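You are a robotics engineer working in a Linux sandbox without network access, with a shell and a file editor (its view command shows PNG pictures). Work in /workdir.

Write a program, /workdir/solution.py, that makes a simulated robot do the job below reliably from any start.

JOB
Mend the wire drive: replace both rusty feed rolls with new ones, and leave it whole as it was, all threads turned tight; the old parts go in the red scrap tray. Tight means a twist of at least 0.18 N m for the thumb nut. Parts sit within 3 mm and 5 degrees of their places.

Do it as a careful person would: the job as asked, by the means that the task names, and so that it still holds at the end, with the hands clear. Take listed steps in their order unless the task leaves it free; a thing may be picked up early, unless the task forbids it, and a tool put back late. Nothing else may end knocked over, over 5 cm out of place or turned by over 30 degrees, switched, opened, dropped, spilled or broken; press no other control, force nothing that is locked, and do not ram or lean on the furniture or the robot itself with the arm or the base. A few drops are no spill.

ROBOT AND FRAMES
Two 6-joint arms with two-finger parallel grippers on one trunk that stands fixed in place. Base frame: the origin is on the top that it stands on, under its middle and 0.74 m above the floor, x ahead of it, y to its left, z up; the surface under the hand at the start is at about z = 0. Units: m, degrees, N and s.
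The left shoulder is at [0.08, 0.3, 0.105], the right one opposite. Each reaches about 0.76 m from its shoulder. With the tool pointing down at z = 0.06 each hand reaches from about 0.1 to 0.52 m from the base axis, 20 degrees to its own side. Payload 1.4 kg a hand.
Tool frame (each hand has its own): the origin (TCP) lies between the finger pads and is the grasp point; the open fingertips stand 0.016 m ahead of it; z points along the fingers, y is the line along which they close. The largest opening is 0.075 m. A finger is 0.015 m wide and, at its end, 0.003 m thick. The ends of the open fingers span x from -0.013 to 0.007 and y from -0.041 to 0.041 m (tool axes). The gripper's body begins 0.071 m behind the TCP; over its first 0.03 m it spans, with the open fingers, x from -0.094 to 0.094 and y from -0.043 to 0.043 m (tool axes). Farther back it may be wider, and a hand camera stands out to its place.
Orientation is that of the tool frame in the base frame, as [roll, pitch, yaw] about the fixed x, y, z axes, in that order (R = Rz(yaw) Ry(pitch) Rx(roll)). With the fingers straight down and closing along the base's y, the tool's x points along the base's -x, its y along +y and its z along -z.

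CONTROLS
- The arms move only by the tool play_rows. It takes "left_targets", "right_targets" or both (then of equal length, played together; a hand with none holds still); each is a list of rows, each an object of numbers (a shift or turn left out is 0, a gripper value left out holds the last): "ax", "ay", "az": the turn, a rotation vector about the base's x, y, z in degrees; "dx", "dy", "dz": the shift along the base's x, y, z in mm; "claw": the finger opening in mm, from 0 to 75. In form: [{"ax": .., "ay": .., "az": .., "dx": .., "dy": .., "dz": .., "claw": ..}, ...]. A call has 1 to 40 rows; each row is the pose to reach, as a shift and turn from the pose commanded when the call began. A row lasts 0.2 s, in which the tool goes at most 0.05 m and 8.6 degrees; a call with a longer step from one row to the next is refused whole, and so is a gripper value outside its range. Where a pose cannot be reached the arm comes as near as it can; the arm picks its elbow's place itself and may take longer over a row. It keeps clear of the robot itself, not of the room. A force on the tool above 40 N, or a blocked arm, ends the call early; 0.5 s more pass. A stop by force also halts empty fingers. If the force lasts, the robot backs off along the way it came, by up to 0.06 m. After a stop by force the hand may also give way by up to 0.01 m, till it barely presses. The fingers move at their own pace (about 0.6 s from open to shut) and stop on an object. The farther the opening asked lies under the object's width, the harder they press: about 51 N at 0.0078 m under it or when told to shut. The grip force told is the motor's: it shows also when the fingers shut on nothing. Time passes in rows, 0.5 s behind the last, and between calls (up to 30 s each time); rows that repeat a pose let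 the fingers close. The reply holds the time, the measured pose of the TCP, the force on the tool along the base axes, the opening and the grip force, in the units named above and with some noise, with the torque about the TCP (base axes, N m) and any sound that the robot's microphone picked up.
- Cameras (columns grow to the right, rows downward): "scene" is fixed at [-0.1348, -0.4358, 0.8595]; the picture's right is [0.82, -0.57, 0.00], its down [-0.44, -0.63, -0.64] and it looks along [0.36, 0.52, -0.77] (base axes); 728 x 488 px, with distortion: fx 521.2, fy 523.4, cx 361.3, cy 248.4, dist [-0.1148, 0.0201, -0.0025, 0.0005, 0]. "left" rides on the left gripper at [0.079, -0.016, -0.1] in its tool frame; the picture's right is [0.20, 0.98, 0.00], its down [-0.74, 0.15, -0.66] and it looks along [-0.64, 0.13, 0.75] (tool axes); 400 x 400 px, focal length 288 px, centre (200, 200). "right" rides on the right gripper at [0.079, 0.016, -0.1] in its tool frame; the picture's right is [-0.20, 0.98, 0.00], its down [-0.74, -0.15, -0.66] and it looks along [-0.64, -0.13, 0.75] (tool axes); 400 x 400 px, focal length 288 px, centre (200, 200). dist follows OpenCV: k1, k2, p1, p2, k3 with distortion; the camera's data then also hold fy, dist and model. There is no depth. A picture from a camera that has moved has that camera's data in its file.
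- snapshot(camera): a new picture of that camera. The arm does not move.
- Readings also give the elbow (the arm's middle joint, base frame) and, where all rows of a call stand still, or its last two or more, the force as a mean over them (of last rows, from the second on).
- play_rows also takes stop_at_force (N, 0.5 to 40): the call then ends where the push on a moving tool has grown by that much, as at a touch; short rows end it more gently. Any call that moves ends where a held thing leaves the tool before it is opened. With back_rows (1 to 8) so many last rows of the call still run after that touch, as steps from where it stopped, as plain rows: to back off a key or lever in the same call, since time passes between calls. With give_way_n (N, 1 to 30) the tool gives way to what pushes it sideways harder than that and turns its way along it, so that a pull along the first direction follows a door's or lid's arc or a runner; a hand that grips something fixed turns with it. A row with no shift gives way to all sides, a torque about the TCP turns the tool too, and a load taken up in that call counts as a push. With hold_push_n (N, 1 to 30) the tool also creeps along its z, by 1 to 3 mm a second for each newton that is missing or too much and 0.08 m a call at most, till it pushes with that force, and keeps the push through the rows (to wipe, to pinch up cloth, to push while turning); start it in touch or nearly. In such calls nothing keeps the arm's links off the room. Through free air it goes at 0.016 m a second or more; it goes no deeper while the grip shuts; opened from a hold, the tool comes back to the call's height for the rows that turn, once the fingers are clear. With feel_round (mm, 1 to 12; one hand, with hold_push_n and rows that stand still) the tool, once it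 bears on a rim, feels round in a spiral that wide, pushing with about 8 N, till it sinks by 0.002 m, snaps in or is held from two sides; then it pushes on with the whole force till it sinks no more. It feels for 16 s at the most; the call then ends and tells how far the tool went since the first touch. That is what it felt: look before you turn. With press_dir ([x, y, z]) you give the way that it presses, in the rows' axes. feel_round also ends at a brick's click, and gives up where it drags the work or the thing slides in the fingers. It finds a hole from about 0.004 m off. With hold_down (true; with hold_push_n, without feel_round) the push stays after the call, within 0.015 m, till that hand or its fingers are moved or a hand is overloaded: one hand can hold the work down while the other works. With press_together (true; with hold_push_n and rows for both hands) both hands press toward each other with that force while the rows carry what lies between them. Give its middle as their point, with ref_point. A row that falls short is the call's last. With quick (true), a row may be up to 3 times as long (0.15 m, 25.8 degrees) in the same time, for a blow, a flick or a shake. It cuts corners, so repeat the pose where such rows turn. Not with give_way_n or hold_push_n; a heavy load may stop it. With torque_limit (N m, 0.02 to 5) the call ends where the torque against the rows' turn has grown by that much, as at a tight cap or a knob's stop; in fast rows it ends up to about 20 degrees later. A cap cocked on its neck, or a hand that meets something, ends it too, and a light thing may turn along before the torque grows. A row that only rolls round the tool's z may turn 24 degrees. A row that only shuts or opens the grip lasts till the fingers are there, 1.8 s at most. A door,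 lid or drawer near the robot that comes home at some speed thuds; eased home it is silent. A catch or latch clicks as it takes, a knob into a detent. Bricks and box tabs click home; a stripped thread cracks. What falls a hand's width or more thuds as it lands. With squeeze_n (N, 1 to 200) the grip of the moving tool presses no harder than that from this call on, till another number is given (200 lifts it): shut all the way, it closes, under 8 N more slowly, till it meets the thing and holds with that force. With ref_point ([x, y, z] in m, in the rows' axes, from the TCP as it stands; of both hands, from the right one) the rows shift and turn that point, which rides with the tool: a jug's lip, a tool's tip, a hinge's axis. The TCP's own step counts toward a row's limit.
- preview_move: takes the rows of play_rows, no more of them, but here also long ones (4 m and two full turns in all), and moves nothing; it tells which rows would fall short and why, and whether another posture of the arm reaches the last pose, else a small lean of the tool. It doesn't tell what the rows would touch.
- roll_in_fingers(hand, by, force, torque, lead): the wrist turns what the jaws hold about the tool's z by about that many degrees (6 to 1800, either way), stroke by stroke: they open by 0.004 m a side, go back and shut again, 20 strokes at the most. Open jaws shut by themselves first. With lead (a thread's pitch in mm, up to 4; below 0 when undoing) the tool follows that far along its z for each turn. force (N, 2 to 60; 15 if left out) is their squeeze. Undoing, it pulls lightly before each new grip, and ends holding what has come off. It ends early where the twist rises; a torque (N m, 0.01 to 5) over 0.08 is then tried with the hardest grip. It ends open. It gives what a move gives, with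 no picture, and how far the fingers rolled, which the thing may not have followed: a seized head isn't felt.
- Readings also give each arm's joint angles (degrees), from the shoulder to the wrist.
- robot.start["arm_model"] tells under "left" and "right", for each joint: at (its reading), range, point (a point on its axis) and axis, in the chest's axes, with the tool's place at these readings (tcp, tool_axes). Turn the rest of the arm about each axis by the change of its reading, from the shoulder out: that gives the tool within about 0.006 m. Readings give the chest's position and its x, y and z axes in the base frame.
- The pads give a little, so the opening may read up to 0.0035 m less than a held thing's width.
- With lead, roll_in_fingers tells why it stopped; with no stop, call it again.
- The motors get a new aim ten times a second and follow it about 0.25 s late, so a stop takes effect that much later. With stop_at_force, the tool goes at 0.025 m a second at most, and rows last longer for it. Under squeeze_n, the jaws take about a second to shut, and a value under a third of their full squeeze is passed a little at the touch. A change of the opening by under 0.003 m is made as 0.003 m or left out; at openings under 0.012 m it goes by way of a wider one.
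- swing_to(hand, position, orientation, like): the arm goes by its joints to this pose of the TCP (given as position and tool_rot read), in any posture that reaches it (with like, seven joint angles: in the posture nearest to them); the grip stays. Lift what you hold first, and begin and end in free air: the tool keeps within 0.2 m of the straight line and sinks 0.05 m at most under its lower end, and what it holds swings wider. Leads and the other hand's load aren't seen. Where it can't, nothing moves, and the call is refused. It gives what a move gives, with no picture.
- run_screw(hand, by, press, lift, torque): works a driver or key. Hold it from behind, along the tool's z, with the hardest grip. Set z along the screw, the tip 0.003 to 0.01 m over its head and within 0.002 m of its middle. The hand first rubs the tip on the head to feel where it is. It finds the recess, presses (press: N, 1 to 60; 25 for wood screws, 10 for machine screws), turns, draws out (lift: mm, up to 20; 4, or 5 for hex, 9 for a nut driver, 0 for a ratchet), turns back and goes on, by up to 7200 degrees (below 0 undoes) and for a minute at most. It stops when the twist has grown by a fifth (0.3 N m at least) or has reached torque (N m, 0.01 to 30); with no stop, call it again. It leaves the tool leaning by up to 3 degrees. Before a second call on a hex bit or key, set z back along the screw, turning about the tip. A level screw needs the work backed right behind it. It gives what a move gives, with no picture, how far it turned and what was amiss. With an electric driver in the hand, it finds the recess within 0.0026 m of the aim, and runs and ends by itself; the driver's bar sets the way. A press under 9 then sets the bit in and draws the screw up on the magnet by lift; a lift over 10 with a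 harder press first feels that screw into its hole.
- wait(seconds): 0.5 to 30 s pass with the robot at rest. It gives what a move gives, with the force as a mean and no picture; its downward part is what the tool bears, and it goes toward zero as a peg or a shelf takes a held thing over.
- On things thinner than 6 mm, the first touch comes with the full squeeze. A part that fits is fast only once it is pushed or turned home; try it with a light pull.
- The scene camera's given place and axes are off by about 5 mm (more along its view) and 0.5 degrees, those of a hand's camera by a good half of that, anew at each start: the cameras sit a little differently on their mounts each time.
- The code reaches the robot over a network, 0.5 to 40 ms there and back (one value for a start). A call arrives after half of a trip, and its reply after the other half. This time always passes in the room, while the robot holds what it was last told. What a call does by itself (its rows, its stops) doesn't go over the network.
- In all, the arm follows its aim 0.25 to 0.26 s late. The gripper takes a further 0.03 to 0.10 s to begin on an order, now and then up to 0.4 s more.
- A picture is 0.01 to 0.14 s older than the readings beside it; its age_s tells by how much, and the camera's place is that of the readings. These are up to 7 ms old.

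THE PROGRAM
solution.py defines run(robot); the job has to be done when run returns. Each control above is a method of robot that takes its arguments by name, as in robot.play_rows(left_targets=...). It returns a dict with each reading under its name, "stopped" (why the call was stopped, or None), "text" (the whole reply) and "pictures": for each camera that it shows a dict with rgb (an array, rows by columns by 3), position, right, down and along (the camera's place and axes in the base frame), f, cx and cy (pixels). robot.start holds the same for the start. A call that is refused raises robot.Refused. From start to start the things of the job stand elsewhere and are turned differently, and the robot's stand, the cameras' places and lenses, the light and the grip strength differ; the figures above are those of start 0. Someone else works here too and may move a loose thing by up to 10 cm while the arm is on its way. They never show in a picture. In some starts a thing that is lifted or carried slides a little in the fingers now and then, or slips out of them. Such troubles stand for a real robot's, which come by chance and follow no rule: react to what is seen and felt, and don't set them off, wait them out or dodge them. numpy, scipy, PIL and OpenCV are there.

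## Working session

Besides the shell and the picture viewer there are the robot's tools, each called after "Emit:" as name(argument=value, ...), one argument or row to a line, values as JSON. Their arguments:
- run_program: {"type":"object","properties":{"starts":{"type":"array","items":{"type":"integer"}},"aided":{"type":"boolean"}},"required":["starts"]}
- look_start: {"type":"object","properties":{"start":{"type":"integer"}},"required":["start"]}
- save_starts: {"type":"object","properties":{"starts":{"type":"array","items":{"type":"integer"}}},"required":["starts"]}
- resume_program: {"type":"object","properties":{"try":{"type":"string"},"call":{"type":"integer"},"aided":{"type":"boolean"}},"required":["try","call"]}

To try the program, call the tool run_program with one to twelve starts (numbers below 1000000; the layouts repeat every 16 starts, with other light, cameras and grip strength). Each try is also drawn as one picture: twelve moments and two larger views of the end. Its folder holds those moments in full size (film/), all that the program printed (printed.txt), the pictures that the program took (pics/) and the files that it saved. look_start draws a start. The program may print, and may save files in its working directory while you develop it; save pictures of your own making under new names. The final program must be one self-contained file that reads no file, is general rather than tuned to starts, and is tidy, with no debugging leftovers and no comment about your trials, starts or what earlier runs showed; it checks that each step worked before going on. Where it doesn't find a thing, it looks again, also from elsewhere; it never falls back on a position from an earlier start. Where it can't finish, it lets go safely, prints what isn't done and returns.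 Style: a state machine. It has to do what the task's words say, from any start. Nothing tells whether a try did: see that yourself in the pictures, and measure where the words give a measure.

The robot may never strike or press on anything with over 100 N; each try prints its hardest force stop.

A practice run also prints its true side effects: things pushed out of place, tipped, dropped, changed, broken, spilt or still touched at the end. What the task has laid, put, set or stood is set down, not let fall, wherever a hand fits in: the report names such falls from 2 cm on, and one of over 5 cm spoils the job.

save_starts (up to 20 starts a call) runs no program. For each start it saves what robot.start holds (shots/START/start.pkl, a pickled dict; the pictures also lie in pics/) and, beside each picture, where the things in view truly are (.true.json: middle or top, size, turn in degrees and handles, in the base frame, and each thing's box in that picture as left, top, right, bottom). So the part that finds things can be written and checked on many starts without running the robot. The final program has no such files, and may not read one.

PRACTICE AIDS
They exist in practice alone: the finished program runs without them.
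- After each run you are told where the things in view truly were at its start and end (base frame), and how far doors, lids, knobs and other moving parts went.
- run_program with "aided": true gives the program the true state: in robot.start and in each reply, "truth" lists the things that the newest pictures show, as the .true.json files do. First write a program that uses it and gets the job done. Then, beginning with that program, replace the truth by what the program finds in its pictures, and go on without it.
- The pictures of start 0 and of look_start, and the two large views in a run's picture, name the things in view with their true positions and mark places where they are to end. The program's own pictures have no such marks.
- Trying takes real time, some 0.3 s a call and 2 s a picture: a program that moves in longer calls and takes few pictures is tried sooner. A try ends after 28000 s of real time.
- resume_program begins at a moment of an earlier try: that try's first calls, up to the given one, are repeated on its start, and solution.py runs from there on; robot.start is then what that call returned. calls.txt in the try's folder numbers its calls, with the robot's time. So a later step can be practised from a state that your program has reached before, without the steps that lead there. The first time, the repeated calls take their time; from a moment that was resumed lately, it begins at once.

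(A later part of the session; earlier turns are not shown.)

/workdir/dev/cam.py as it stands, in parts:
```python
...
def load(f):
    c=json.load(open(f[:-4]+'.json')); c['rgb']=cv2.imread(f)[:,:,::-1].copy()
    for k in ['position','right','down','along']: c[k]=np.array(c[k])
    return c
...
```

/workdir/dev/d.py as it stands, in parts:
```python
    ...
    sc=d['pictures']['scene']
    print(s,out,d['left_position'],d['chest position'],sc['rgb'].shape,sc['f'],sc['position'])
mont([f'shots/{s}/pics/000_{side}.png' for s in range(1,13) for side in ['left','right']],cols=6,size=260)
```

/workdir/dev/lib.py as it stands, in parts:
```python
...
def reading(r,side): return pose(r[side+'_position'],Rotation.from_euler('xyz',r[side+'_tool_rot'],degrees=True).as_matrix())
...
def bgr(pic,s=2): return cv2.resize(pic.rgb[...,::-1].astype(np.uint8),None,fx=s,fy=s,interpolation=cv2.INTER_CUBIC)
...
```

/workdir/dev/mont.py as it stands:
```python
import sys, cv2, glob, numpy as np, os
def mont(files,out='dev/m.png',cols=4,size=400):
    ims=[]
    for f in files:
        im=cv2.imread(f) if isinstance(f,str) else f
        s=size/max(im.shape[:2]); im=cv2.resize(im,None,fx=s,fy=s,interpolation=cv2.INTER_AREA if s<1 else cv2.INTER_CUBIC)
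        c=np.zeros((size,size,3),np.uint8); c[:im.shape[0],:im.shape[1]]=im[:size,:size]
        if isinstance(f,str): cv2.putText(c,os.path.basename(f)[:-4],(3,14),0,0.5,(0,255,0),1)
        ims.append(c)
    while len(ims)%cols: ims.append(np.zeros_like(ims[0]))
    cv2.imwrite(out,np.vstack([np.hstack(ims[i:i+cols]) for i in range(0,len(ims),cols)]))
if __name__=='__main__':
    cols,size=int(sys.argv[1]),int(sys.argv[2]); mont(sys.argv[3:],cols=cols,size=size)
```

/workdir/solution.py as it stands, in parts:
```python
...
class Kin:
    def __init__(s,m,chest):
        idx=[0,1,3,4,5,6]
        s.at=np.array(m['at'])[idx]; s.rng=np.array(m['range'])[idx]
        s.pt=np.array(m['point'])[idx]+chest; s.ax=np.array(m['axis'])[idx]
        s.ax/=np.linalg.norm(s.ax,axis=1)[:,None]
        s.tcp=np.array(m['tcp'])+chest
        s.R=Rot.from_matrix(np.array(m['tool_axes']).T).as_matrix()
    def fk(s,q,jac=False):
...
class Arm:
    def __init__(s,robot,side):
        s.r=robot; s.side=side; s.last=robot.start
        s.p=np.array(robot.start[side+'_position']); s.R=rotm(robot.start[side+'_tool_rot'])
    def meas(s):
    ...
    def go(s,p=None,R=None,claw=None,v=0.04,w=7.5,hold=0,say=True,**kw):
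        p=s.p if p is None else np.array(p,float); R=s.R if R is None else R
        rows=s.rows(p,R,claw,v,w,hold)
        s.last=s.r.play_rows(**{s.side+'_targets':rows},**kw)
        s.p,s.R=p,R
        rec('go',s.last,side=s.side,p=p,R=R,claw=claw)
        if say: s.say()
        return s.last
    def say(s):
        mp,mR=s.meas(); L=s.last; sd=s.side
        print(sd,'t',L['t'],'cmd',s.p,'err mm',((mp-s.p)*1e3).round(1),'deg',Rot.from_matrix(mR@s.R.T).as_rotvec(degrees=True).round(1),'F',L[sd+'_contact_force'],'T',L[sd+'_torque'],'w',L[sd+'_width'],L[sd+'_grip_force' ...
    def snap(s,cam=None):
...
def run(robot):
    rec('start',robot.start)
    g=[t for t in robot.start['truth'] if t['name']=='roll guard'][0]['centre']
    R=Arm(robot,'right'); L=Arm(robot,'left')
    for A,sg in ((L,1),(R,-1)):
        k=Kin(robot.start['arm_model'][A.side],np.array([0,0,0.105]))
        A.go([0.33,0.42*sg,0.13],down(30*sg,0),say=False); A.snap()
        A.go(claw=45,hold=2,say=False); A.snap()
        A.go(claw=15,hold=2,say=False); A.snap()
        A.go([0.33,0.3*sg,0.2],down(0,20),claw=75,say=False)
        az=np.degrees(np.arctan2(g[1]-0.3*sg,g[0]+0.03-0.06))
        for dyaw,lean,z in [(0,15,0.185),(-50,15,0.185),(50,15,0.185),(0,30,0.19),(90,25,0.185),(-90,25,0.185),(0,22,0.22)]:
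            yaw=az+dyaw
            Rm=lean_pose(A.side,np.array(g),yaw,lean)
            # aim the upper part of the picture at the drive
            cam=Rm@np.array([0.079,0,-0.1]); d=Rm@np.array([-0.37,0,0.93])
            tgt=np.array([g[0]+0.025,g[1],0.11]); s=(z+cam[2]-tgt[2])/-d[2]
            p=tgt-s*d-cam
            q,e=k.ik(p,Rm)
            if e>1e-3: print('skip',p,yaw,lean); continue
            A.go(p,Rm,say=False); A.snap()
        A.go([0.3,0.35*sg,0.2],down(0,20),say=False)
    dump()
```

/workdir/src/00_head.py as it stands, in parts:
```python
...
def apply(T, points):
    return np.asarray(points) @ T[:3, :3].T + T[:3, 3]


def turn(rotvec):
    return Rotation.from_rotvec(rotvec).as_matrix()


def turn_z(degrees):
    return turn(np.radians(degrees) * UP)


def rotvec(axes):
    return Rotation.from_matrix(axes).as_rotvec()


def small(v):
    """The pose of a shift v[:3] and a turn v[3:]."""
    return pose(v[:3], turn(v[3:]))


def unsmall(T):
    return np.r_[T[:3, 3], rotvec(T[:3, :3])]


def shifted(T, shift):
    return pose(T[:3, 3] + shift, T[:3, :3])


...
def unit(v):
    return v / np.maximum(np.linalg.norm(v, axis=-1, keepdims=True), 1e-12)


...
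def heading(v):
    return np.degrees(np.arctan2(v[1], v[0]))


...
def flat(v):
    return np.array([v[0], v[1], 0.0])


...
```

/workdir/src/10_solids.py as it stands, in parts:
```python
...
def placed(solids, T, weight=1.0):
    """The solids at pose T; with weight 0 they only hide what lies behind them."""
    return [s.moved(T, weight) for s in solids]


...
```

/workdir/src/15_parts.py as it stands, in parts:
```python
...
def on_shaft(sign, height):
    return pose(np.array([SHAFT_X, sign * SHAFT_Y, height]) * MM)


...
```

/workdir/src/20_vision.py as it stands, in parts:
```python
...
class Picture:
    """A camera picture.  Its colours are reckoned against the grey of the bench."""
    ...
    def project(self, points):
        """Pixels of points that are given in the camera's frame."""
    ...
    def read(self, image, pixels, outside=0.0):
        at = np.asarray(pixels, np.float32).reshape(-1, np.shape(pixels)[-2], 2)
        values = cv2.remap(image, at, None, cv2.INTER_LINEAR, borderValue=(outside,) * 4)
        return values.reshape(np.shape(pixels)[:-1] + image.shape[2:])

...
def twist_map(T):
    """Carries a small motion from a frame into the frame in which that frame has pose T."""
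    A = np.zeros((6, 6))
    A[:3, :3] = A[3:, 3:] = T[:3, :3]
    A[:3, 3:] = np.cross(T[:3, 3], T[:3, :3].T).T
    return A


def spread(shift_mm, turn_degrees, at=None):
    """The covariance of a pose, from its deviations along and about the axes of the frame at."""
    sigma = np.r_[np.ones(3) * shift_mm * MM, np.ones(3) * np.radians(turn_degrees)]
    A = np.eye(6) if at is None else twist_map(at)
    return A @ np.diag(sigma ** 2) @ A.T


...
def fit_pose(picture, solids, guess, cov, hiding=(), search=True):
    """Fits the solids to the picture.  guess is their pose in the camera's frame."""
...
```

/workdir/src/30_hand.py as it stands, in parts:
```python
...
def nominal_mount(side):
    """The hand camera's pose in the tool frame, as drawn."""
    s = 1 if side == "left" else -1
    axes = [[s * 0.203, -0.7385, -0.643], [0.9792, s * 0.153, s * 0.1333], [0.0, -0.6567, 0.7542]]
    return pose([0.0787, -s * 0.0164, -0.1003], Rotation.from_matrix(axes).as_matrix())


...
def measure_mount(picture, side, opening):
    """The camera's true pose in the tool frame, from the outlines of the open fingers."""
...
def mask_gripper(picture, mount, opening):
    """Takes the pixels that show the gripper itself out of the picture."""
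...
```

View /workdir/dev/m.png

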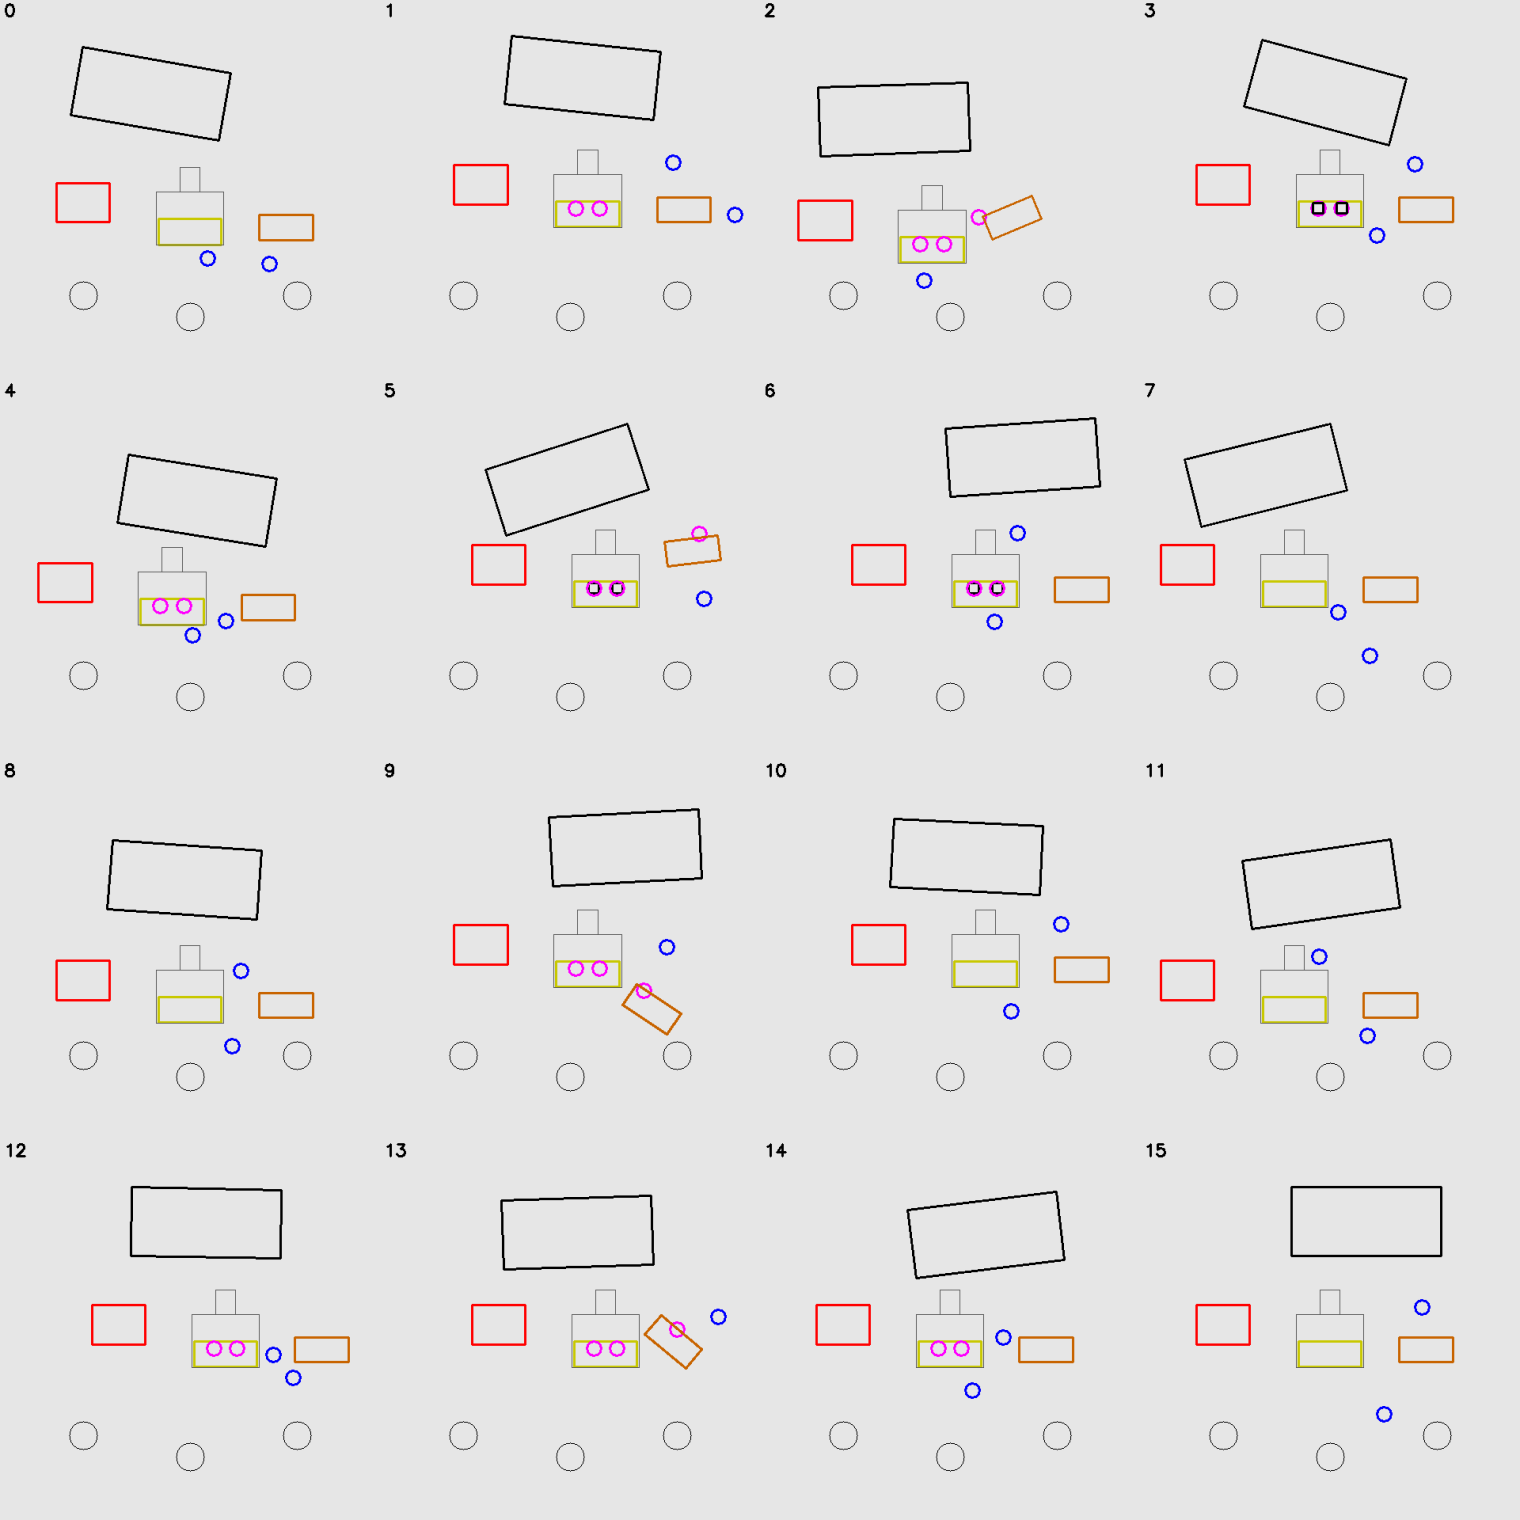

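```bash
cd /workdir; cat > dev/t8.py <<'EOF'
exec(open('dev/lib.py').read())
ims=[]
for s in (1,2,5,11,13,20,27,38,43):
    d=pickle.load(open(f'shots/{s}/start.pkl','rb')); pic=Picture(d['pictures']['scene']); im=bgr(pic,1)
    C=inv(pic.given)
    for a,b in [((0.06,-0.6,0),(0.06,0.6,0)),((0.45,-0.6,0),(0.45,0.6,0)),((0.06,0.6,0),(0.45,0.6,0)),((0.06,-0.6,0),(0.45,-0.6,0)),((0,0,0),(0,0,0.4))]:
        P=apply(C,np.linspace(a,b,30)); P=P[(P[:,2]>0.1)&(np.abs(P[:,:2]/P[:,2:]).max(1)<0.9)]
        cv2.polylines(im,[pic.project(P).astype(np.int32)],False,(0,255,0),1)
    ims.append(im)
cv2.imwrite('dev/m.png',cv2.resize(np.vstack([np.hstack([cv2.resize(i,(728,488)) for i in ims[k:k+3]]) for k in (0,3,6)]),None,fx=0.85,fy=0.85,interpolation=cv2.INTER_AREA))
EOF
python3 dev/t8.py
```

```text
(no output)
```

View /workdir/dev/m.png

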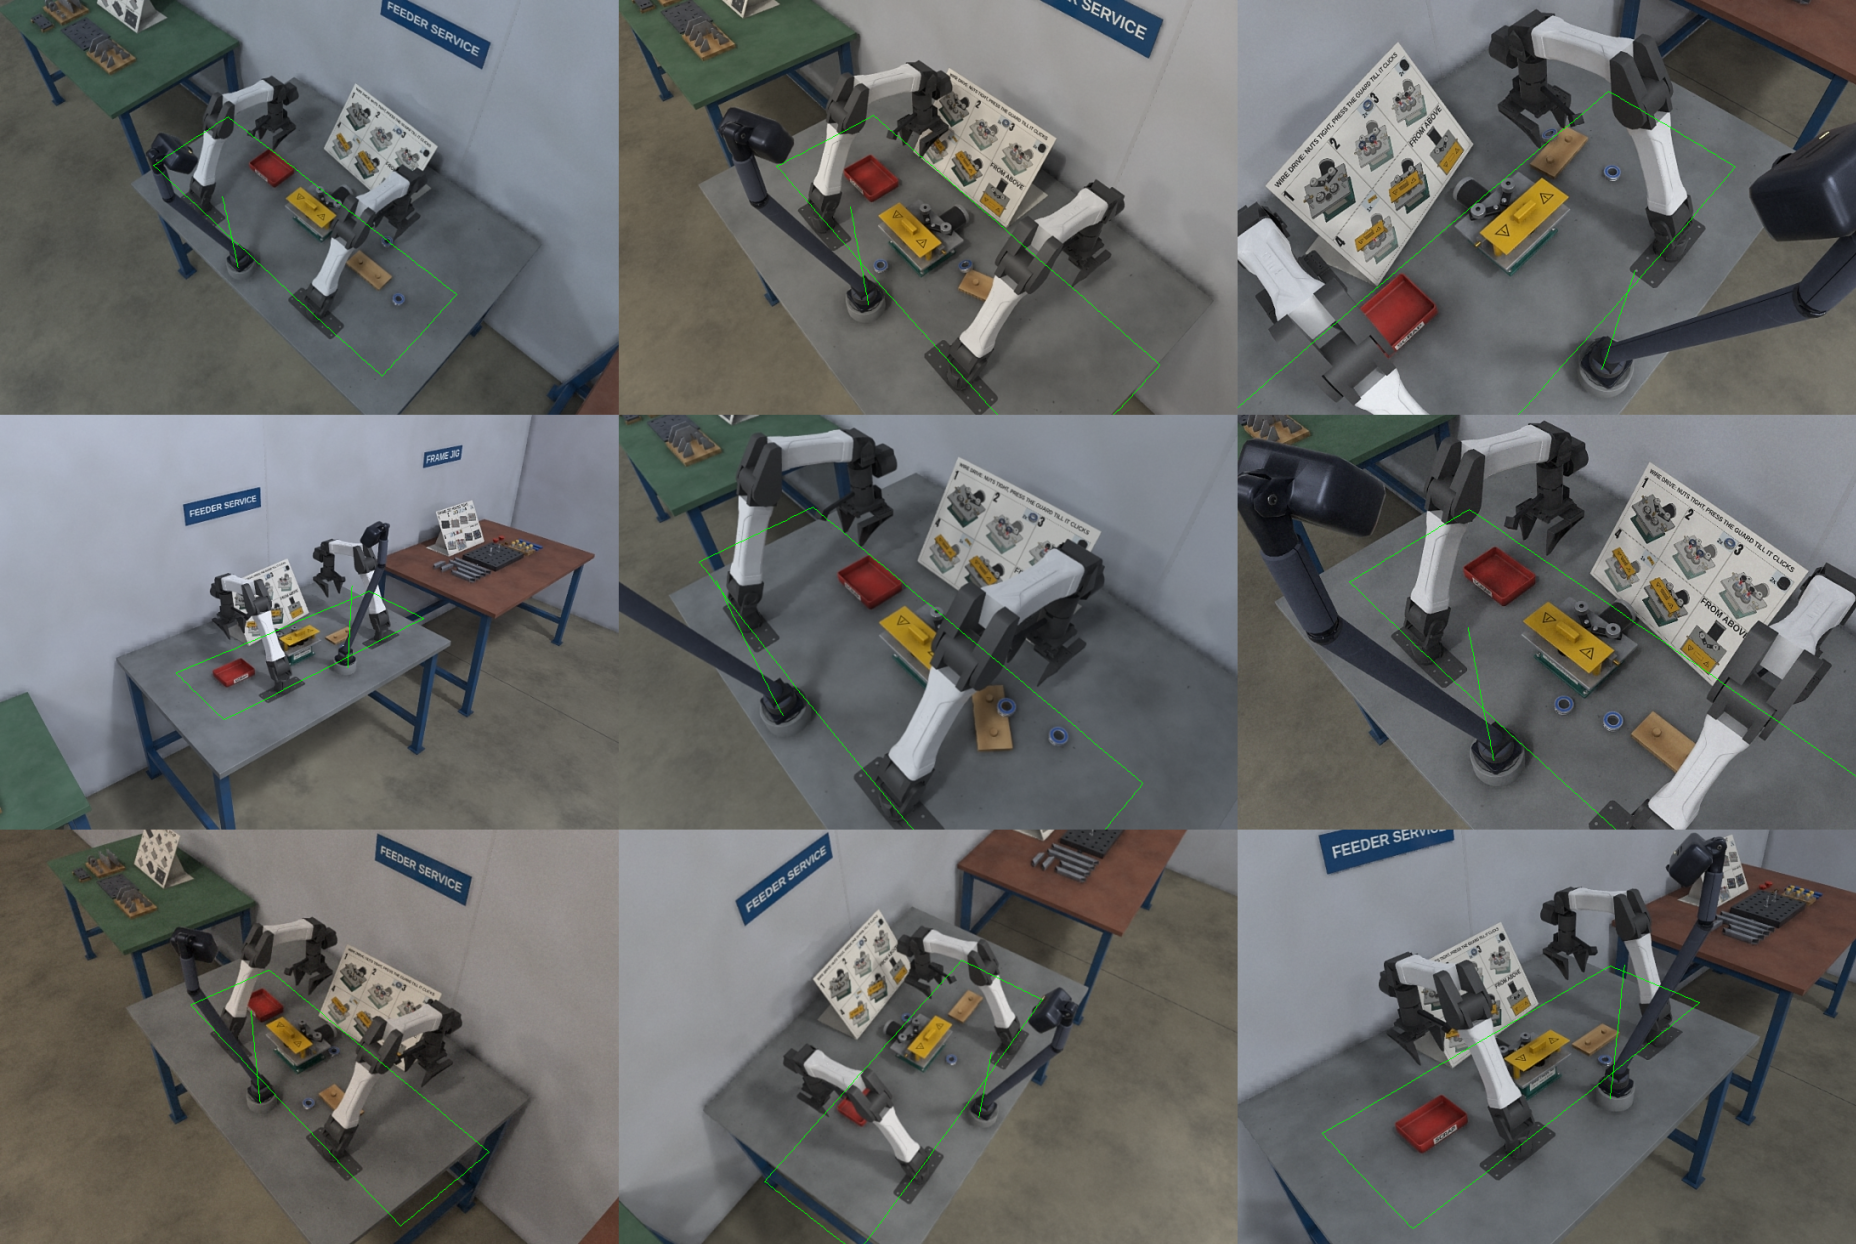

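```bash
cd /workdir; cat > src/40_arm.py <<'EOF'
# ---------------------------------------------------------------------------
# The arms
# ---------------------------------------------------------------------------

class Trouble(Exception):
    """A step did not work; the job looks at the state of things and goes on from there."""


class Chain:
    """An arm's kinematics, for many postures at once."""

    def __init__(self, model, chest):
        self.used = [i for i, (low, high) in enumerate(model["range"]) if high > low]
        self.home = np.radians(model["at"])[self.used]
        self.limits = np.radians(model["range"])[self.used].T
        self.points = apply(chest, np.array(model["point"])[self.used])
        self.axes = unit(np.array(model["axis"])[self.used]) @ chest[:3, :3].T
        self.tool = chest @ pose(model["tcp"], Rotation.from_matrix(np.transpose(model["tool_axes"])).as_matrix())

    def forward(self, postures):
        """The tool poses, and for each joint the motion that it gives to the base's origin."""
        T = np.tile(np.eye(4), (len(postures), 1, 1))
        twists = np.zeros((len(postures), 6, len(self.used)))
        for i, (point, axis) in enumerate(zip(self.points, self.axes)):
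            twists[:, 3:, i] = T[:, :3, :3] @ axis
            twists[:, :3, i] = np.cross(T[:, :3, :3] @ point + T[:, :3, 3], twists[:, 3:, i])
            step = np.tile(np.eye(4), (len(postures), 1, 1))
            step[:, :3, :3] = turn(np.outer(postures[:, i] - self.home[i], axis))
            step[:, :3, 3] = point - step[:, :3, :3] @ point
            T = T @ step
        return T @ self.tool, twists

    def solve(self, goals, seed, limits):
        """The postures nearest to the goals, place before direction, and by how much they miss (m)."""
        postures = np.clip(np.broadcast_to(seed, (len(goals), len(self.used))), *limits)
        for weight in [0.2] * 14 + [0.02] * 8:
            T, twists = self.forward(postures)
            error = np.c_[goals[:, :3, 3] - T[:, :3, 3],
                          weight * rotvec(goals[:, :3, :3] @ T[:, :3, :3].transpose(0, 2, 1))]
            miss = np.linalg.norm(error * ([1] * 3 + [0.1 / weight] * 3), axis=1)
            if miss.max() < 1e-5:
                break
            J = np.concatenate([twists[:, :3] + np.cross(twists[:, 3:], T[:, :3, 3:], axis=1),
                                weight * twists[:, 3:]], axis=1)
            pull = np.einsum("nij,ni->nj", J, error)
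            stuck = (postures <= limits[0]) & (pull < 0) | (postures >= limits[1]) & (pull > 0)
            J = J * ~stuck[:, None]
            step = np.linalg.solve(J.transpose(0, 2, 1) @ J + (0.02 * weight) ** 2 * np.eye(J.shape[2]),
                                   (pull * ~stuck)[..., None])[..., 0]
            step /= np.maximum(1, np.abs(step).max(1, keepdims=True) / 0.5)
            postures = np.clip(postures + step, *limits)
        return postures, miss


def between(a, b, shift_step, turn_step=7.0):
    """The poses after a, up to b, on the straight way."""
    shift, spin = b[:3, 3] - a[:3, 3], rotvec(b[:3, :3] @ a[:3, :3].T)
    n = int(max(1, np.ceil(np.linalg.norm(shift) / shift_step), np.ceil(np.degrees(np.linalg.norm(spin)) / turn_step)))
    return [pose(a[:3, 3] + k / n * shift, turn(k / n * spin) @ a[:3, :3]) for k in range(1, n + 1)]


class Arm:
    """One arm.  Its poses are true ones: the motors' readings with the joints' errors taken out."""

    def __init__(self, robot, side):
        start = robot.start
        self.robot, self.side = robot, side
        self.chain = Chain(start["arm_model"][side], pose(start["chest position"], np.transpose(start["chest axes"])))
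        self.foot = flat(self.chain.points[0])
        self.mount = nominal_mount(side)
        self.offsets = np.zeros(6)
        self.held, self.grip = None, None
        self.take_in(start)
        self.forget_aim()

    def take_in(self, reply):
        self.reply = reply
        rpy = reply[self.side + "_tool_rot"]
        self.reading = pose(reply[self.side + "_position"], Rotation.from_euler("xyz", rpy, degrees=True).as_matrix())
        told = np.radians(reply[self.side + "_joint angles"])[self.chain.used]
        self.joints = self.chain.solve(self.reading[None], told, [told - 0.1, told + 0.1])[0][0]
        self.width = reply[self.side + "_width"]

    def forget_aim(self):
        self.aim, self.wanted, self.trim = self.reading, self.joints, np.zeros(6)

    @property
    def posture(self):
        return self.joints + self.offsets

    @property
    def pose(self):
        return self.chain.forward(self.posture[None])[0][0]

    @property
    def goal(self):
        """Where the tool was last sent."""
        return self.chain.forward((self.wanted + self.offsets)[None])[0][0]

    @property
    def lag(self):
        return self.pose[:3, 3] - self.goal[:3, 3]

    @property
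    def camera(self):
        return self.pose @ self.mount

    def solve(self, goals, seed=None, margin=0.3):
        limits = self.chain.limits + self.offsets + np.radians([[margin], [-margin]])
        return self.chain.solve(np.asarray(goals), self.wanted + self.offsets if seed is None else seed, limits)

    def play(self, postures, claw=None, **options):
        """Moves through the postures.  False if the robot ended the move early."""
        wanted = np.asarray(postures) - self.offsets
        aims = [pose(T[:3, 3] + self.trim[:3], turn(self.trim[3:]) @ T[:3, :3]) for T in self.chain.forward(wanted)[0]]
        steps = [T for a, b in zip([self.aim] + aims, aims) for T in between(a, b, 0.048, 8.4)]
        for first in range(0, len(steps), 40):
            rows = []
            for T in steps[first:first + 40]:
                move = np.r_[(T[:3, 3] - self.aim[:3, 3]) / MM, np.degrees(rotvec(T[:3, :3] @ self.aim[:3, :3].T))]
                rows.append(dict(zip(("dx", "dy", "dz", "ax", "ay", "az"), move.tolist())))
                if claw is not None:
                    rows[-1]["claw"] = float(claw)
            self.take_in(self.robot.play_rows(**{self.side + "_targets": rows}, **options))
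            self.aim = T
            if self.reply["stopped"]:
                self.forget_aim()
                return False
        self.wanted = wanted[-1]
        return True

    def line(self, goal, step=0.02, **options):
        return self.play(self.solve(between(self.goal, goal, step))[0], **options)

    def shift(self, shift, step=0.01, **options):
        return self.line(shifted(self.goal, shift), step, **options)

    def stay(self, rows=1, **options):
        return self.play([self.wanted + self.offsets] * rows, **options)

    def correct(self, axes=(1, 1, 1, 1, 1, 1)):
        """Aims beyond the goal by what the soft joints still lack."""
        error = np.r_[-self.lag, rotvec(self.goal[:3, :3] @ self.pose[:3, :3].T)] * axes
        most = np.r_[[10 * MM] * 3, np.radians([3] * 3)]
        self.trim = np.clip(self.trim + 0.8 * error, -most, most)
        return max(np.linalg.norm(error[:3]), 0.05 * np.linalg.norm(error[3:]))

    def steady(self, tolerance=0.5 * MM, tries=6, axes=(1, 1, 1, 1, 1, 1)):
        for _ in range(tries):
            before = self.trim
            if self.correct(axes) < tolerance:
                self.trim = before
                return
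            self.stay()

    def picture(self):
        picture = Picture(self.robot.snapshot(camera=self.side)["pictures"][self.side])
        mask_gripper(picture, self.mount, self.width)
        return picture


class Calibration:
    """A Kalman filter for the drive's pose and for each arm's joint errors.

    A joint's error has a lasting part and a part that fades as the arm moves on.
    """

    LASTING = np.radians([2.0, 2.0, 2.0, 3.0, 2.5, 2.5])
    FADING = np.radians([0.15, 0.2, 0.25, 0.35, 0.3, 0.3])

    def __init__(self, arms):
        self.arms = arms
        self.drive = None
        self.errors = np.zeros(12 * len(arms))
        self.cov = np.diag(np.r_[np.zeros(6), np.tile(np.r_[self.LASTING, self.FADING], len(arms))] ** 2)
        self.last = [arm.joints for arm in arms]

    def suppose(self, drive, cov):
        self.drive = drive
        self.cov[:6], self.cov[:, :6] = 0, 0
        self.cov[:6, :6] = cov

    def expect(self, arm):
        """The drive's pose in the arm's camera, its covariance, and how it hangs on the state."""
        k = self.arms.index(arm)
        fading = np.arange(6) + 12 * k + 12
        keep = 0.98 * np.exp(-np.linalg.norm(arm.joints - self.last[k]) / np.radians(80))
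        self.last[k] = arm.joints
        self.errors[fading - 6] *= keep
        self.cov[fading] *= keep
        self.cov[:, fading] *= keep
        self.cov[fading, fading] += (1 - keep ** 2) * self.FADING ** 2
        self.hand_out()
        H = np.zeros((6, len(self.cov)))
        H[:, :6] = np.eye(6)
        H[:, fading] = H[:, fading - 6] = -twist_map(inv(self.drive)) @ arm.chain.forward(arm.posture[None])[1][0]
        return inv(arm.camera) @ self.drive, H @ self.cov @ H.T, H

    def learn(self, arm, fit):
        before = np.zeros(len(self.cov))
        for _ in range(3):
            guess, cov, H = self.sensitivity(arm)
            gain = self.cov @ H.T @ np.linalg.solve(np.eye(6) + fit.info @ cov, fit.info)
            change = gain @ (unsmall(inv(guess) @ fit.T) + H @ before)
            self.drive = self.drive @ small((change - before)[:6])
            self.errors += (change - before)[6:]
            before = change
            self.hand_out()
        self.cov = self.cov - gain @ H @ self.cov
        self.cov = (self.cov + self.cov.T) / 2

    def hand_out(self):
        for arm, errors in zip(self.arms, self.errors.reshape(-1, 2, 6)):
            arm.offsets = errors.sum(0)


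EOF
python3 - <<'EOF'
s=open('/workdir/src/40_arm.py').read()
old=s[s.index('    def expect(self, arm):'):s.index('    def learn(')]
new='''    def fade(self, arm):
        k = self.arms.index(arm)
        fading = np.arange(6) + 12 * k + 12
        keep = 0.98 * np.exp(-np.linalg.norm(arm.joints - self.last[k]) / np.radians(80))
        self.last[k] = arm.joints
        self.errors[fading - 6] *= keep
        self.cov[fading] *= keep
        self.cov[:, fading] *= keep
        self.cov[fading, fading] += (1 - keep ** 2) * self.FADING ** 2
        self.hand_out()

    def expect(self, arm):
        """The drive's pose in the arm's camera, its covariance, and how it hangs on the state."""
        first = 6 + 12 * self.arms.index(arm)
        H = np.zeros((6, len(self.cov)))
        H[:, :6] = np.eye(6)
        H[:, first:first + 12] = np.tile(-twist_map(inv(self.drive)) @ arm.chain.forward(arm.posture[None])[1][0], 2)
        return inv(arm.camera) @ self.drive, H @ self.cov @ H.T, H

'''
s=s.replace(old,new).replace('self.sensitivity(arm)','self.expect(arm)')
open('/workdir/src/40_arm.py','w').write(s)
EOF
cat > dev/dbg.py <<'EOF'
import pickle, os, time
np.set_printoptions(precision=2,suppress=True,linewidth=200)
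LOG=[]
def mmdeg(v): return np.array(v)*np.r_[[1e3]*3,[57.296]*3]
class Spy:
    def __init__(s,robot):
        s.r=robot; s.start=robot.start; s.Refused=robot.Refused; s.last=robot.start; s.n=0; s.truth=robot.start.get('truth',[]); LOG.append(('start',robot.start,{}))
    def _c(s,name,**k):
        r=getattr(s.r,name)(**k); s.n+=1
        if name=='snapshot': LOG.append(('snap',r,{'side':k['camera'],'n':s.n}))
        else:
            LOG.append(('go',r,{'n':s.n,'k':k})); s.last=r
            ex=[l for l in r['text'].split('\n') if l and not l.startswith(('left_','right_','chest','t:','truth'))]
            if ex or r['stopped']: print('   #%d'%s.n,'TXT',[e[:230] for e in ex],'STOP',r['stopped'])
        if 'truth' in r: s.truth=r['truth']
        return r
    def play_rows(s,**k): return s._c('play_rows',**k)
    def snapshot(s,**k): return s._c('snapshot',**k)
    def wait(s,**k): return s._c('wait',**k)
def dump(): pickle.dump(LOG,open('log.pkl','wb'))
def tr(robot,name): return [t for t in robot.truth if t['name']==name]
EOF
cat > dev/x1.py <<'EOF'
def downward(yaw,lean=0.0): return turn_z(yaw)@turn([0,-np.radians(lean),0])@np.diag([-1.,1,-1])
def leaning(arm,p,dyaw,lean):
    az=heading(p-arm.foot); return turn_z(az)@turn([0,-np.radians(lean),0])@downward(dyaw)
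def go(arm,T,claw=None):
    seed=arm.chain.home.copy(); q,miss=arm.solve([T],seed); q0=arm.wanted+arm.offsets
    n=int(np.ceil(np.degrees(np.abs(q[0]-q0).max())/7))+1
    if miss[0]>1e-3: print('miss',miss)
    arm.trim[:]=0
    arm.play(np.linspace(q0,q[0],n+1)[1:],claw=claw)
def view(arm,tgt,dyaw,lean,z):
    R=leaning(arm,tgt,dyaw,lean); cam=R@np.array([0.079,0,-0.1]); d=R@np.array([-0.37,0,0.93])
    return pose(tgt-(z+cam[2]-tgt[2])/-d[2]*d-cam,R)
FULL=DRIVE+sum([placed(OLD_ROLL,on_shaft(s,90))+placed(NUT,on_shaft(s,102)) for s in (1,-1)],[])
def look(cal,arm,model):
    pic=arm.picture(); cal.fade(arm); G,cov,H=cal.expect(arm); before=arm.pose; D0=cal.drive
    f=fit_pose(pic,model,G,cov+spread(1,0.3,inv(cal.drive)@arm.pose))
    if f.agreement>0.6: cal.learn(arm,f)
    print(arm.side,'ag %.2f %.0f'%(f.agreement,f.count),'jump',mmdeg(unsmall(inv(inv(D0)@before)@inv(cal.drive)@arm.pose)),'off',np.degrees(arm.offsets),'D',cal.drive[:3,3]*1e3)
def run(robot):
    robot=Spy(robot)
    L,R=arms=[Arm(robot,s) for s in ('left','right')]
    for a in arms: a.mount=measure_mount(Picture(robot.start['pictures'][a.side]),a.side,a.width)[0]
    g=np.array(tr(robot,'roll guard')[0]['centre'])
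    cal=Calibration(arms); cal.suppose(pose(flat(g)),spread(np.array([8,8,1.5]),np.array([0.1,0.1,3])))
    for a,sg in ((L,1),(R,-1)):
        go(a,pose([0.3,0.33*sg,0.2],downward(0,20)))
        for dyaw,lean,z in [(0,22,0.22),(50,15,0.185),(-50,15,0.185),(0,15,0.185)]:
            go(a,view(a,g+[0.025,0,0],dyaw,lean,z)); look(cal,a,FULL+placed(GUARD,GUARD_HOME))
        for k in range(5):
            print('  lag',a.lag*1e3,np.degrees(rotvec(a.goal[:3,:3]@a.pose[:3,:3].T)),a.trim[:3]*1e3); a.correct(); a.stay()
        for k in range(5):
            a.shift([0,0,-0.004]); print('  down lag',a.lag*1e3)
        look(cal,a,FULL+placed(GUARD,GUARD_HOME))
        a.shift([0,0,0.02])
        go(a,pose([0.3,0.33*sg,0.2],downward(0,20)))
    out=[]
    go(L,pose([0.27,0.16,0.25],downward(-90,50)))
    for yaw in (0,45,90,135,-45):
        go(R,pose([0.27,-0.17,0.15],downward(yaw,0))); L.picture(); out.append((robot.n,L.camera,R.pose,R.width)); robot.snapshot(camera='scene')
    pickle.dump(out,open('grip.pkl','wb'))
    dump()
EOF
cat > dev/mk.sh <<'EOF'
#!/bin/bash
cd /workdir; cat src/[0-${2:-4}]*.py dev/dbg.py dev/$1.py > solution.py; python3 -c "import ast;ast.parse(open('/workdir/solution.py').read())"
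EOF
chmod +x dev/mk.sh; dev/mk.sh x1; python3 - <<'EOF'
exec(open('/workdir/solution.py').read())
import pickle,time
class Rb: start=pickle.load(open('/workdir/shots/0/start.pkl','rb'))
a=Arm(Rb,'left'); print(a.pose,a.reading,np.degrees(a.joints))
G=np.array([pose([0.3,0.05,0.12],downward(y,l)) for y in range(-180,180,10) for l in (0,10,20,30)])
t=time.time(); q,m=a.solve(G); print(time.time()-t,(m.reshape(-1,4)*1e3).T)
EOF
```

```text
[[-1.   -0.   -0.03  0.4 ]
 [ 0.    1.   -0.    0.3 ]
 [ 0.03 -0.   -1.    0.11]
 [ 0.    0.    0.    1.  ]] [[-1.   -0.   -0.03  0.4 ]
 [-0.    1.   -0.    0.3 ]
 [ 0.03 -0.   -1.    0.11]
 [ 0.    0.    0.    1.  ]] [ 0.4  25.86 76.42 79.32 89.78  0.4 ]
0.01700139045715332 [[151.42   0.     0.     0.     0.     0.     0.     0.     0.     0.     0.     0.     0.     0.     0.     0.     0.     0.     0.     0.     0.     0.     0.     0.     0.     0.     3.19  18.88
   34.54  50.13  65.58  80.82  95.75 110.23 124.07 141.44]
 [ 21.65   6.57   0.     0.     0.     0.     0.     0.     0.     0.     0.     0.     0.     0.     0.     0.     0.     0.     0.     0.     0.     0.     0.     0.     0.     0.    10.15  25.23
   40.22  55.06  69.67  83.98  98.   113.02 124.75 142.52]
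 [ 29.47  14.89   0.59   0.     0.     0.     0.     0.     0.     0.     0.     0.     0.     0.     0.     0.     0.     0.     0.     0.     0.     0.     0.     0.     0.     4.16  18.32  32.94
   46.74  67.9   80.36  88.85 102.27 115.18 127.44 138.79]
 [ 50.4   36.86  25.64  11.32   0.     0.     0.     0.     0.     0.     0.     0.     0.     0.     0.     0.     0.     0.     0.     0.     0.     0.     0.     0.    17.49  27.85  39.89  53.74
   69.82  88.37  82.69 121.06 116.93 129.51 132.   142.22]]
```

Emit:
run_program(
  starts=[4,3],
  aided=true,
)

```text
start 4: the program ran to its end; ended at 68 s after 60 calls; force stops 0; side effects: none; picture: runs/012_start4/film.png
truly, at the start (base frame, m): new feed roll middle [0.213, -0.101, 0.006], turned 35.0 degrees; new feed roll middle [0.172, -0.007, 0.006], turned 85.0 degrees; roll guard middle [0.238, 0.05, 0.111], turned -90.0 degrees; rusty feed roll middle [0.254, 0.017, 0.096], turned -90.0 degrees; scrap top [0.32, 0.35, 0.004], turned -90.0 degrees; red scrap tray middle [0.32, 0.35, 0.015], turned -90.0 degrees; peg board middle [0.25, -0.22, 0.01], turned -90.0 degrees; leaflet middle [0.55, -0.02, 0.133], turned -99.0 degrees
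truly, at the end (base frame, m): new feed roll middle [0.213, -0.101, 0.006], turned 35.0 degrees; new feed roll middle [0.172, -0.007, 0.006], turned 85.0 degrees; roll guard middle [0.238, 0.05, 0.111], turned -90.0 degrees; rusty feed roll middle [0.254, 0.017, 0.096], turned -90.0 degrees; scrap top [0.32, 0.35, 0.004], turned -90.0 degrees; peg board middle [0.25, -0.22, 0.01], turned -90.0 degrees; red scrap tray middle [0.32, 0.35, 0.015], turned -90.0 degrees; leaflet middle [0.55, -0.02, 0.133], turned -99.0 degrees
 [-0.14  0.1   0.64  0.16  0.22  1.34] D [238.33  48.77   0.52]
   #30 TXT ["right joints allow a turn about the tool's z of: [120.0, -120.0]"] STOP None
right ag 0.82 379 jump [ 0.18 -0.11  0.45  0.04  0.06  0.33] off [-0.18  0.21  0.59  0.18  0.26  1.72] D [238.41  49.11   0.57]
  lag [ 1.13 -0.76  0.83] [-0.12 -0.    0.19] [0. 0. 0.]
   #32 TXT ["right joints allow a turn about the tool's z of: [120.0, -120.0]"] STOP None
  lag [-0.76  0.63  0.12] [-0.25 -0.04 -0.03] [-0.91  0.61 -0.66]
   #33 TXT ["right joints allow a turn about the tool's z of: [120.0, -120.0]"] STOP None
  lag [-0.27  0.13 -0.28] [-0.16 -0.09  0.07] [-0.3   0.1  -0.75]
   #34 TXT ["right joints allow a turn about the tool's z of: [120.0, -120.0]"] STOP None
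  lag [-1.16 -0.16  0.16] [ 0.41 -0.29 -0.01] [-0.08 -0.   -0.53]
   #35 TXT ["right joints allow a turn about the tool's z of: [120.0, -120.0]"] STOP None
  lag [ 0.02  0.11 -2.17] [ 0.15 -0.15  0.09] [ 0.84  0.12 -0.66]
   #36 TXT ["right joints allow a turn about the tool's z of: [120.0, -120.0]"] STOP None
   #37 TXT ["right joints allow a turn about the tool's z of: [120.0, -120.0]"] STOP None
  down lag [ 0.31  0.87 -0.58]
   #38 TXT ["right joints allow a turn about the tool's z of: [120.0, -120.0]"] STOP None
  down lag [ 0.77  0.81 -0.81]
   #39 TXT ["right joints allow a turn about the tool's z of: [120.0, -120.0]"] STOP None
  down lag [ 0.54  0.15 -0.53]
   #40 TXT ["right joints allow a turn about the tool's z of: [120.0, -120.0]"] STOP None
  down lag [ 0.41  0.2  -0.63]
   #41 TXT ["right joints allow a turn about the tool's z of: [120.0, -120.0]"] STOP None
  down lag [ 0.89  1.26 -0.25]
right ag 0.82 418 jump [ 0.13 -0.1   0.04  0.04  0.   -0.13] off [-0.16  0.22  0.59  0.17  0.3   1.58] D [238.48  49.28   0.55]
   #43 TXT ["right joints allow a turn about the tool's z of: [120.0, -120.0]"] STOP None
   #44 TXT ["right joints allow a turn about the tool's z of: [140.0, -110.0]"] STOP None
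   #45 TXT ["left joints allow a turn about the tool's z of: [40.0, -170.0]"] STOP None
   #46 TXT ["right joints allow a turn about the tool's z of: [90.0, -150.0]"] STOP None
   #49 TXT ["right joints allow a turn about the tool's z of: [140.0, -110.0]"] STOP None
   #52 TXT ["right joints allow a turn about the tool's z of: [180.0, -60.0]"] STOP None
   #55 TXT ["right joints allow a turn about the tool's z of: [230.0, -20.0]"] STOP None
   #58 TXT ["right joints allow a turn about the tool's z of: [50.0, -200.0]"] STOP None

start 3: the program ran to its end; ended at 69 s after 60 calls; force stops 0; side effects: none; picture: runs/012_start3/film.png
truly, at the start (base frame, m): new feed roll middle [0.427, -0.239, 0.006], turned 134.0 degrees; new feed roll middle [0.227, -0.132, 0.006], turned -162.0 degrees; roll guard middle [0.288, 0.0, 0.111], turned -90.0 degrees; rusty feed roll middle [0.304, 0.033, 0.096], turned -90.0 degrees; rusty feed roll middle [0.304, -0.033, 0.096], turned -90.0 degrees; scrap top [0.37, 0.3, 0.004], turned -90.0 degrees; red scrap tray middle [0.37, 0.3, 0.015], turned -90.0 degrees; peg board middle [0.3, -0.27, 0.01], turned -90.0 degrees; leaflet middle [0.628, 0.013, 0.133], turned -105.0 degrees
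truly, at the end (base frame, m): new feed roll middle [0.427, -0.239, 0.006], turned 134.0 degrees; new feed roll middle [0.227, -0.132, 0.006], turned -162.0 degrees; roll guard middle [0.288, 0.0, 0.111], turned -90.0 degrees; rusty feed roll middle [0.304, 0.033, 0.096], turned -90.0 degrees; rusty feed roll middle [0.304, -0.033, 0.096], turned -90.0 degrees; peg board middle [0.3, -0.27, 0.01], turned -90.0 degrees; red scrap tray middle [0.37, 0.3, 0.015], turned -90.0 degrees; leaflet middle [0.628, 0.013, 0.133], turned -105.0 degrees
 [ 3.4  -0.4   0.65  0.2   2.83 -2.03] D [274.3    4.57   0.41]
   #30 TXT ["right joints allow a turn about the tool's z of: [120.0, -120.0]"] STOP None
right ag 0.82 355 jump [ 0.36 -1.74  0.93  0.17  0.12  0.19] off [ 3.12 -0.18  0.6   0.16  2.88 -2.21] D [274.88   4.75   0.41]
  lag [ 0.12 -0.8   0.66] [-0.32 -0.11  0.28] [0. 0. 0.]
   #32 TXT ["right joints allow a turn about the tool's z of: [120.0, -120.0]"] STOP None
  lag [-0.27 -0.51  0.71] [-0.12  0.1   0.15] [-0.1   0.64 -0.53]
   #33 TXT ["right joints allow a turn about the tool's z of: [120.0, -120.0]"] STOP None
  lag [ 0.01 -0.1   0.21] [-0.12  0.1   0.15] [ 0.12  1.05 -1.1 ]
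   #34 TXT ["right joints allow a turn about the tool's z of: [120.0, -120.0]"] STOP None
  lag [ 0.75  1.25 -1.24] [ 0.31 -0.17 -0.02] [ 0.11  1.13 -1.27]
   #35 TXT ["right joints allow a turn about the tool's z of: [120.0, -120.0]"] STOP None
  lag [ 0.86  0.96 -1.05] [ 0.25 -0.11 -0.22] [-0.49  0.13 -0.27]
   #36 TXT ["right joints allow a turn about the tool's z of: [120.0, -120.0]"] STOP None
   #37 TXT ["right joints allow a turn about the tool's z of: [120.0, -120.0]"] STOP None
  down lag [-0.97 -0.77 -0.37]
   #38 TXT ["right joints allow a turn about the tool's z of: [120.0, -120.0]"] STOP None
  down lag [-0.91 -0.29 -0.48]
   #39 TXT ["right joints allow a turn about the tool's z of: [120.0, -120.0]"] STOP None
  down lag [-0.36  0.11 -1.  ]
   #40 TXT ["right joints allow a turn about the tool's z of: [120.0, -120.0]"] STOP None
  down lag [-1.24 -0.76 -1.01]
   #41 TXT ["right joints allow a turn about the tool's z of: [120.0, -120.0]"] STOP None
  down lag [-1.18 -0.48 -0.82]
right ag 0.81 363 jump [-0.21 -0.13 -0.05 -0.07 -0.06 -0.09] off [ 3.08 -0.11  0.45  0.18  2.77 -2.41] D [275.08   4.88   0.52]
   #43 TXT ["right joints allow a turn about the tool's z of: [120.0, -120.0]"] STOP None
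   #44 TXT ["right joints allow a turn about the tool's z of: [130.0, -120.0]"] STOP None
   #45 TXT ["left joints allow a turn about the tool's z of: [40.0, -210.0]"] STOP None
   #46 TXT ["right joints allow a turn about the tool's z of: [90.0, -160.0]"] STOP None
   #49 TXT ["right joints allow a turn about the tool's z of: [130.0, -110.0]"] STOP None
   #52 TXT ["right joints allow a turn about the tool's z of: [180.0, -70.0]"] STOP None
   #55 TXT ["right joints allow a turn about the tool's z of: [220.0, -20.0]"] STOP None
   #58 TXT ["right joints allow a turn about the tool's z of: [40.0, -200.0]"] STOP None
```

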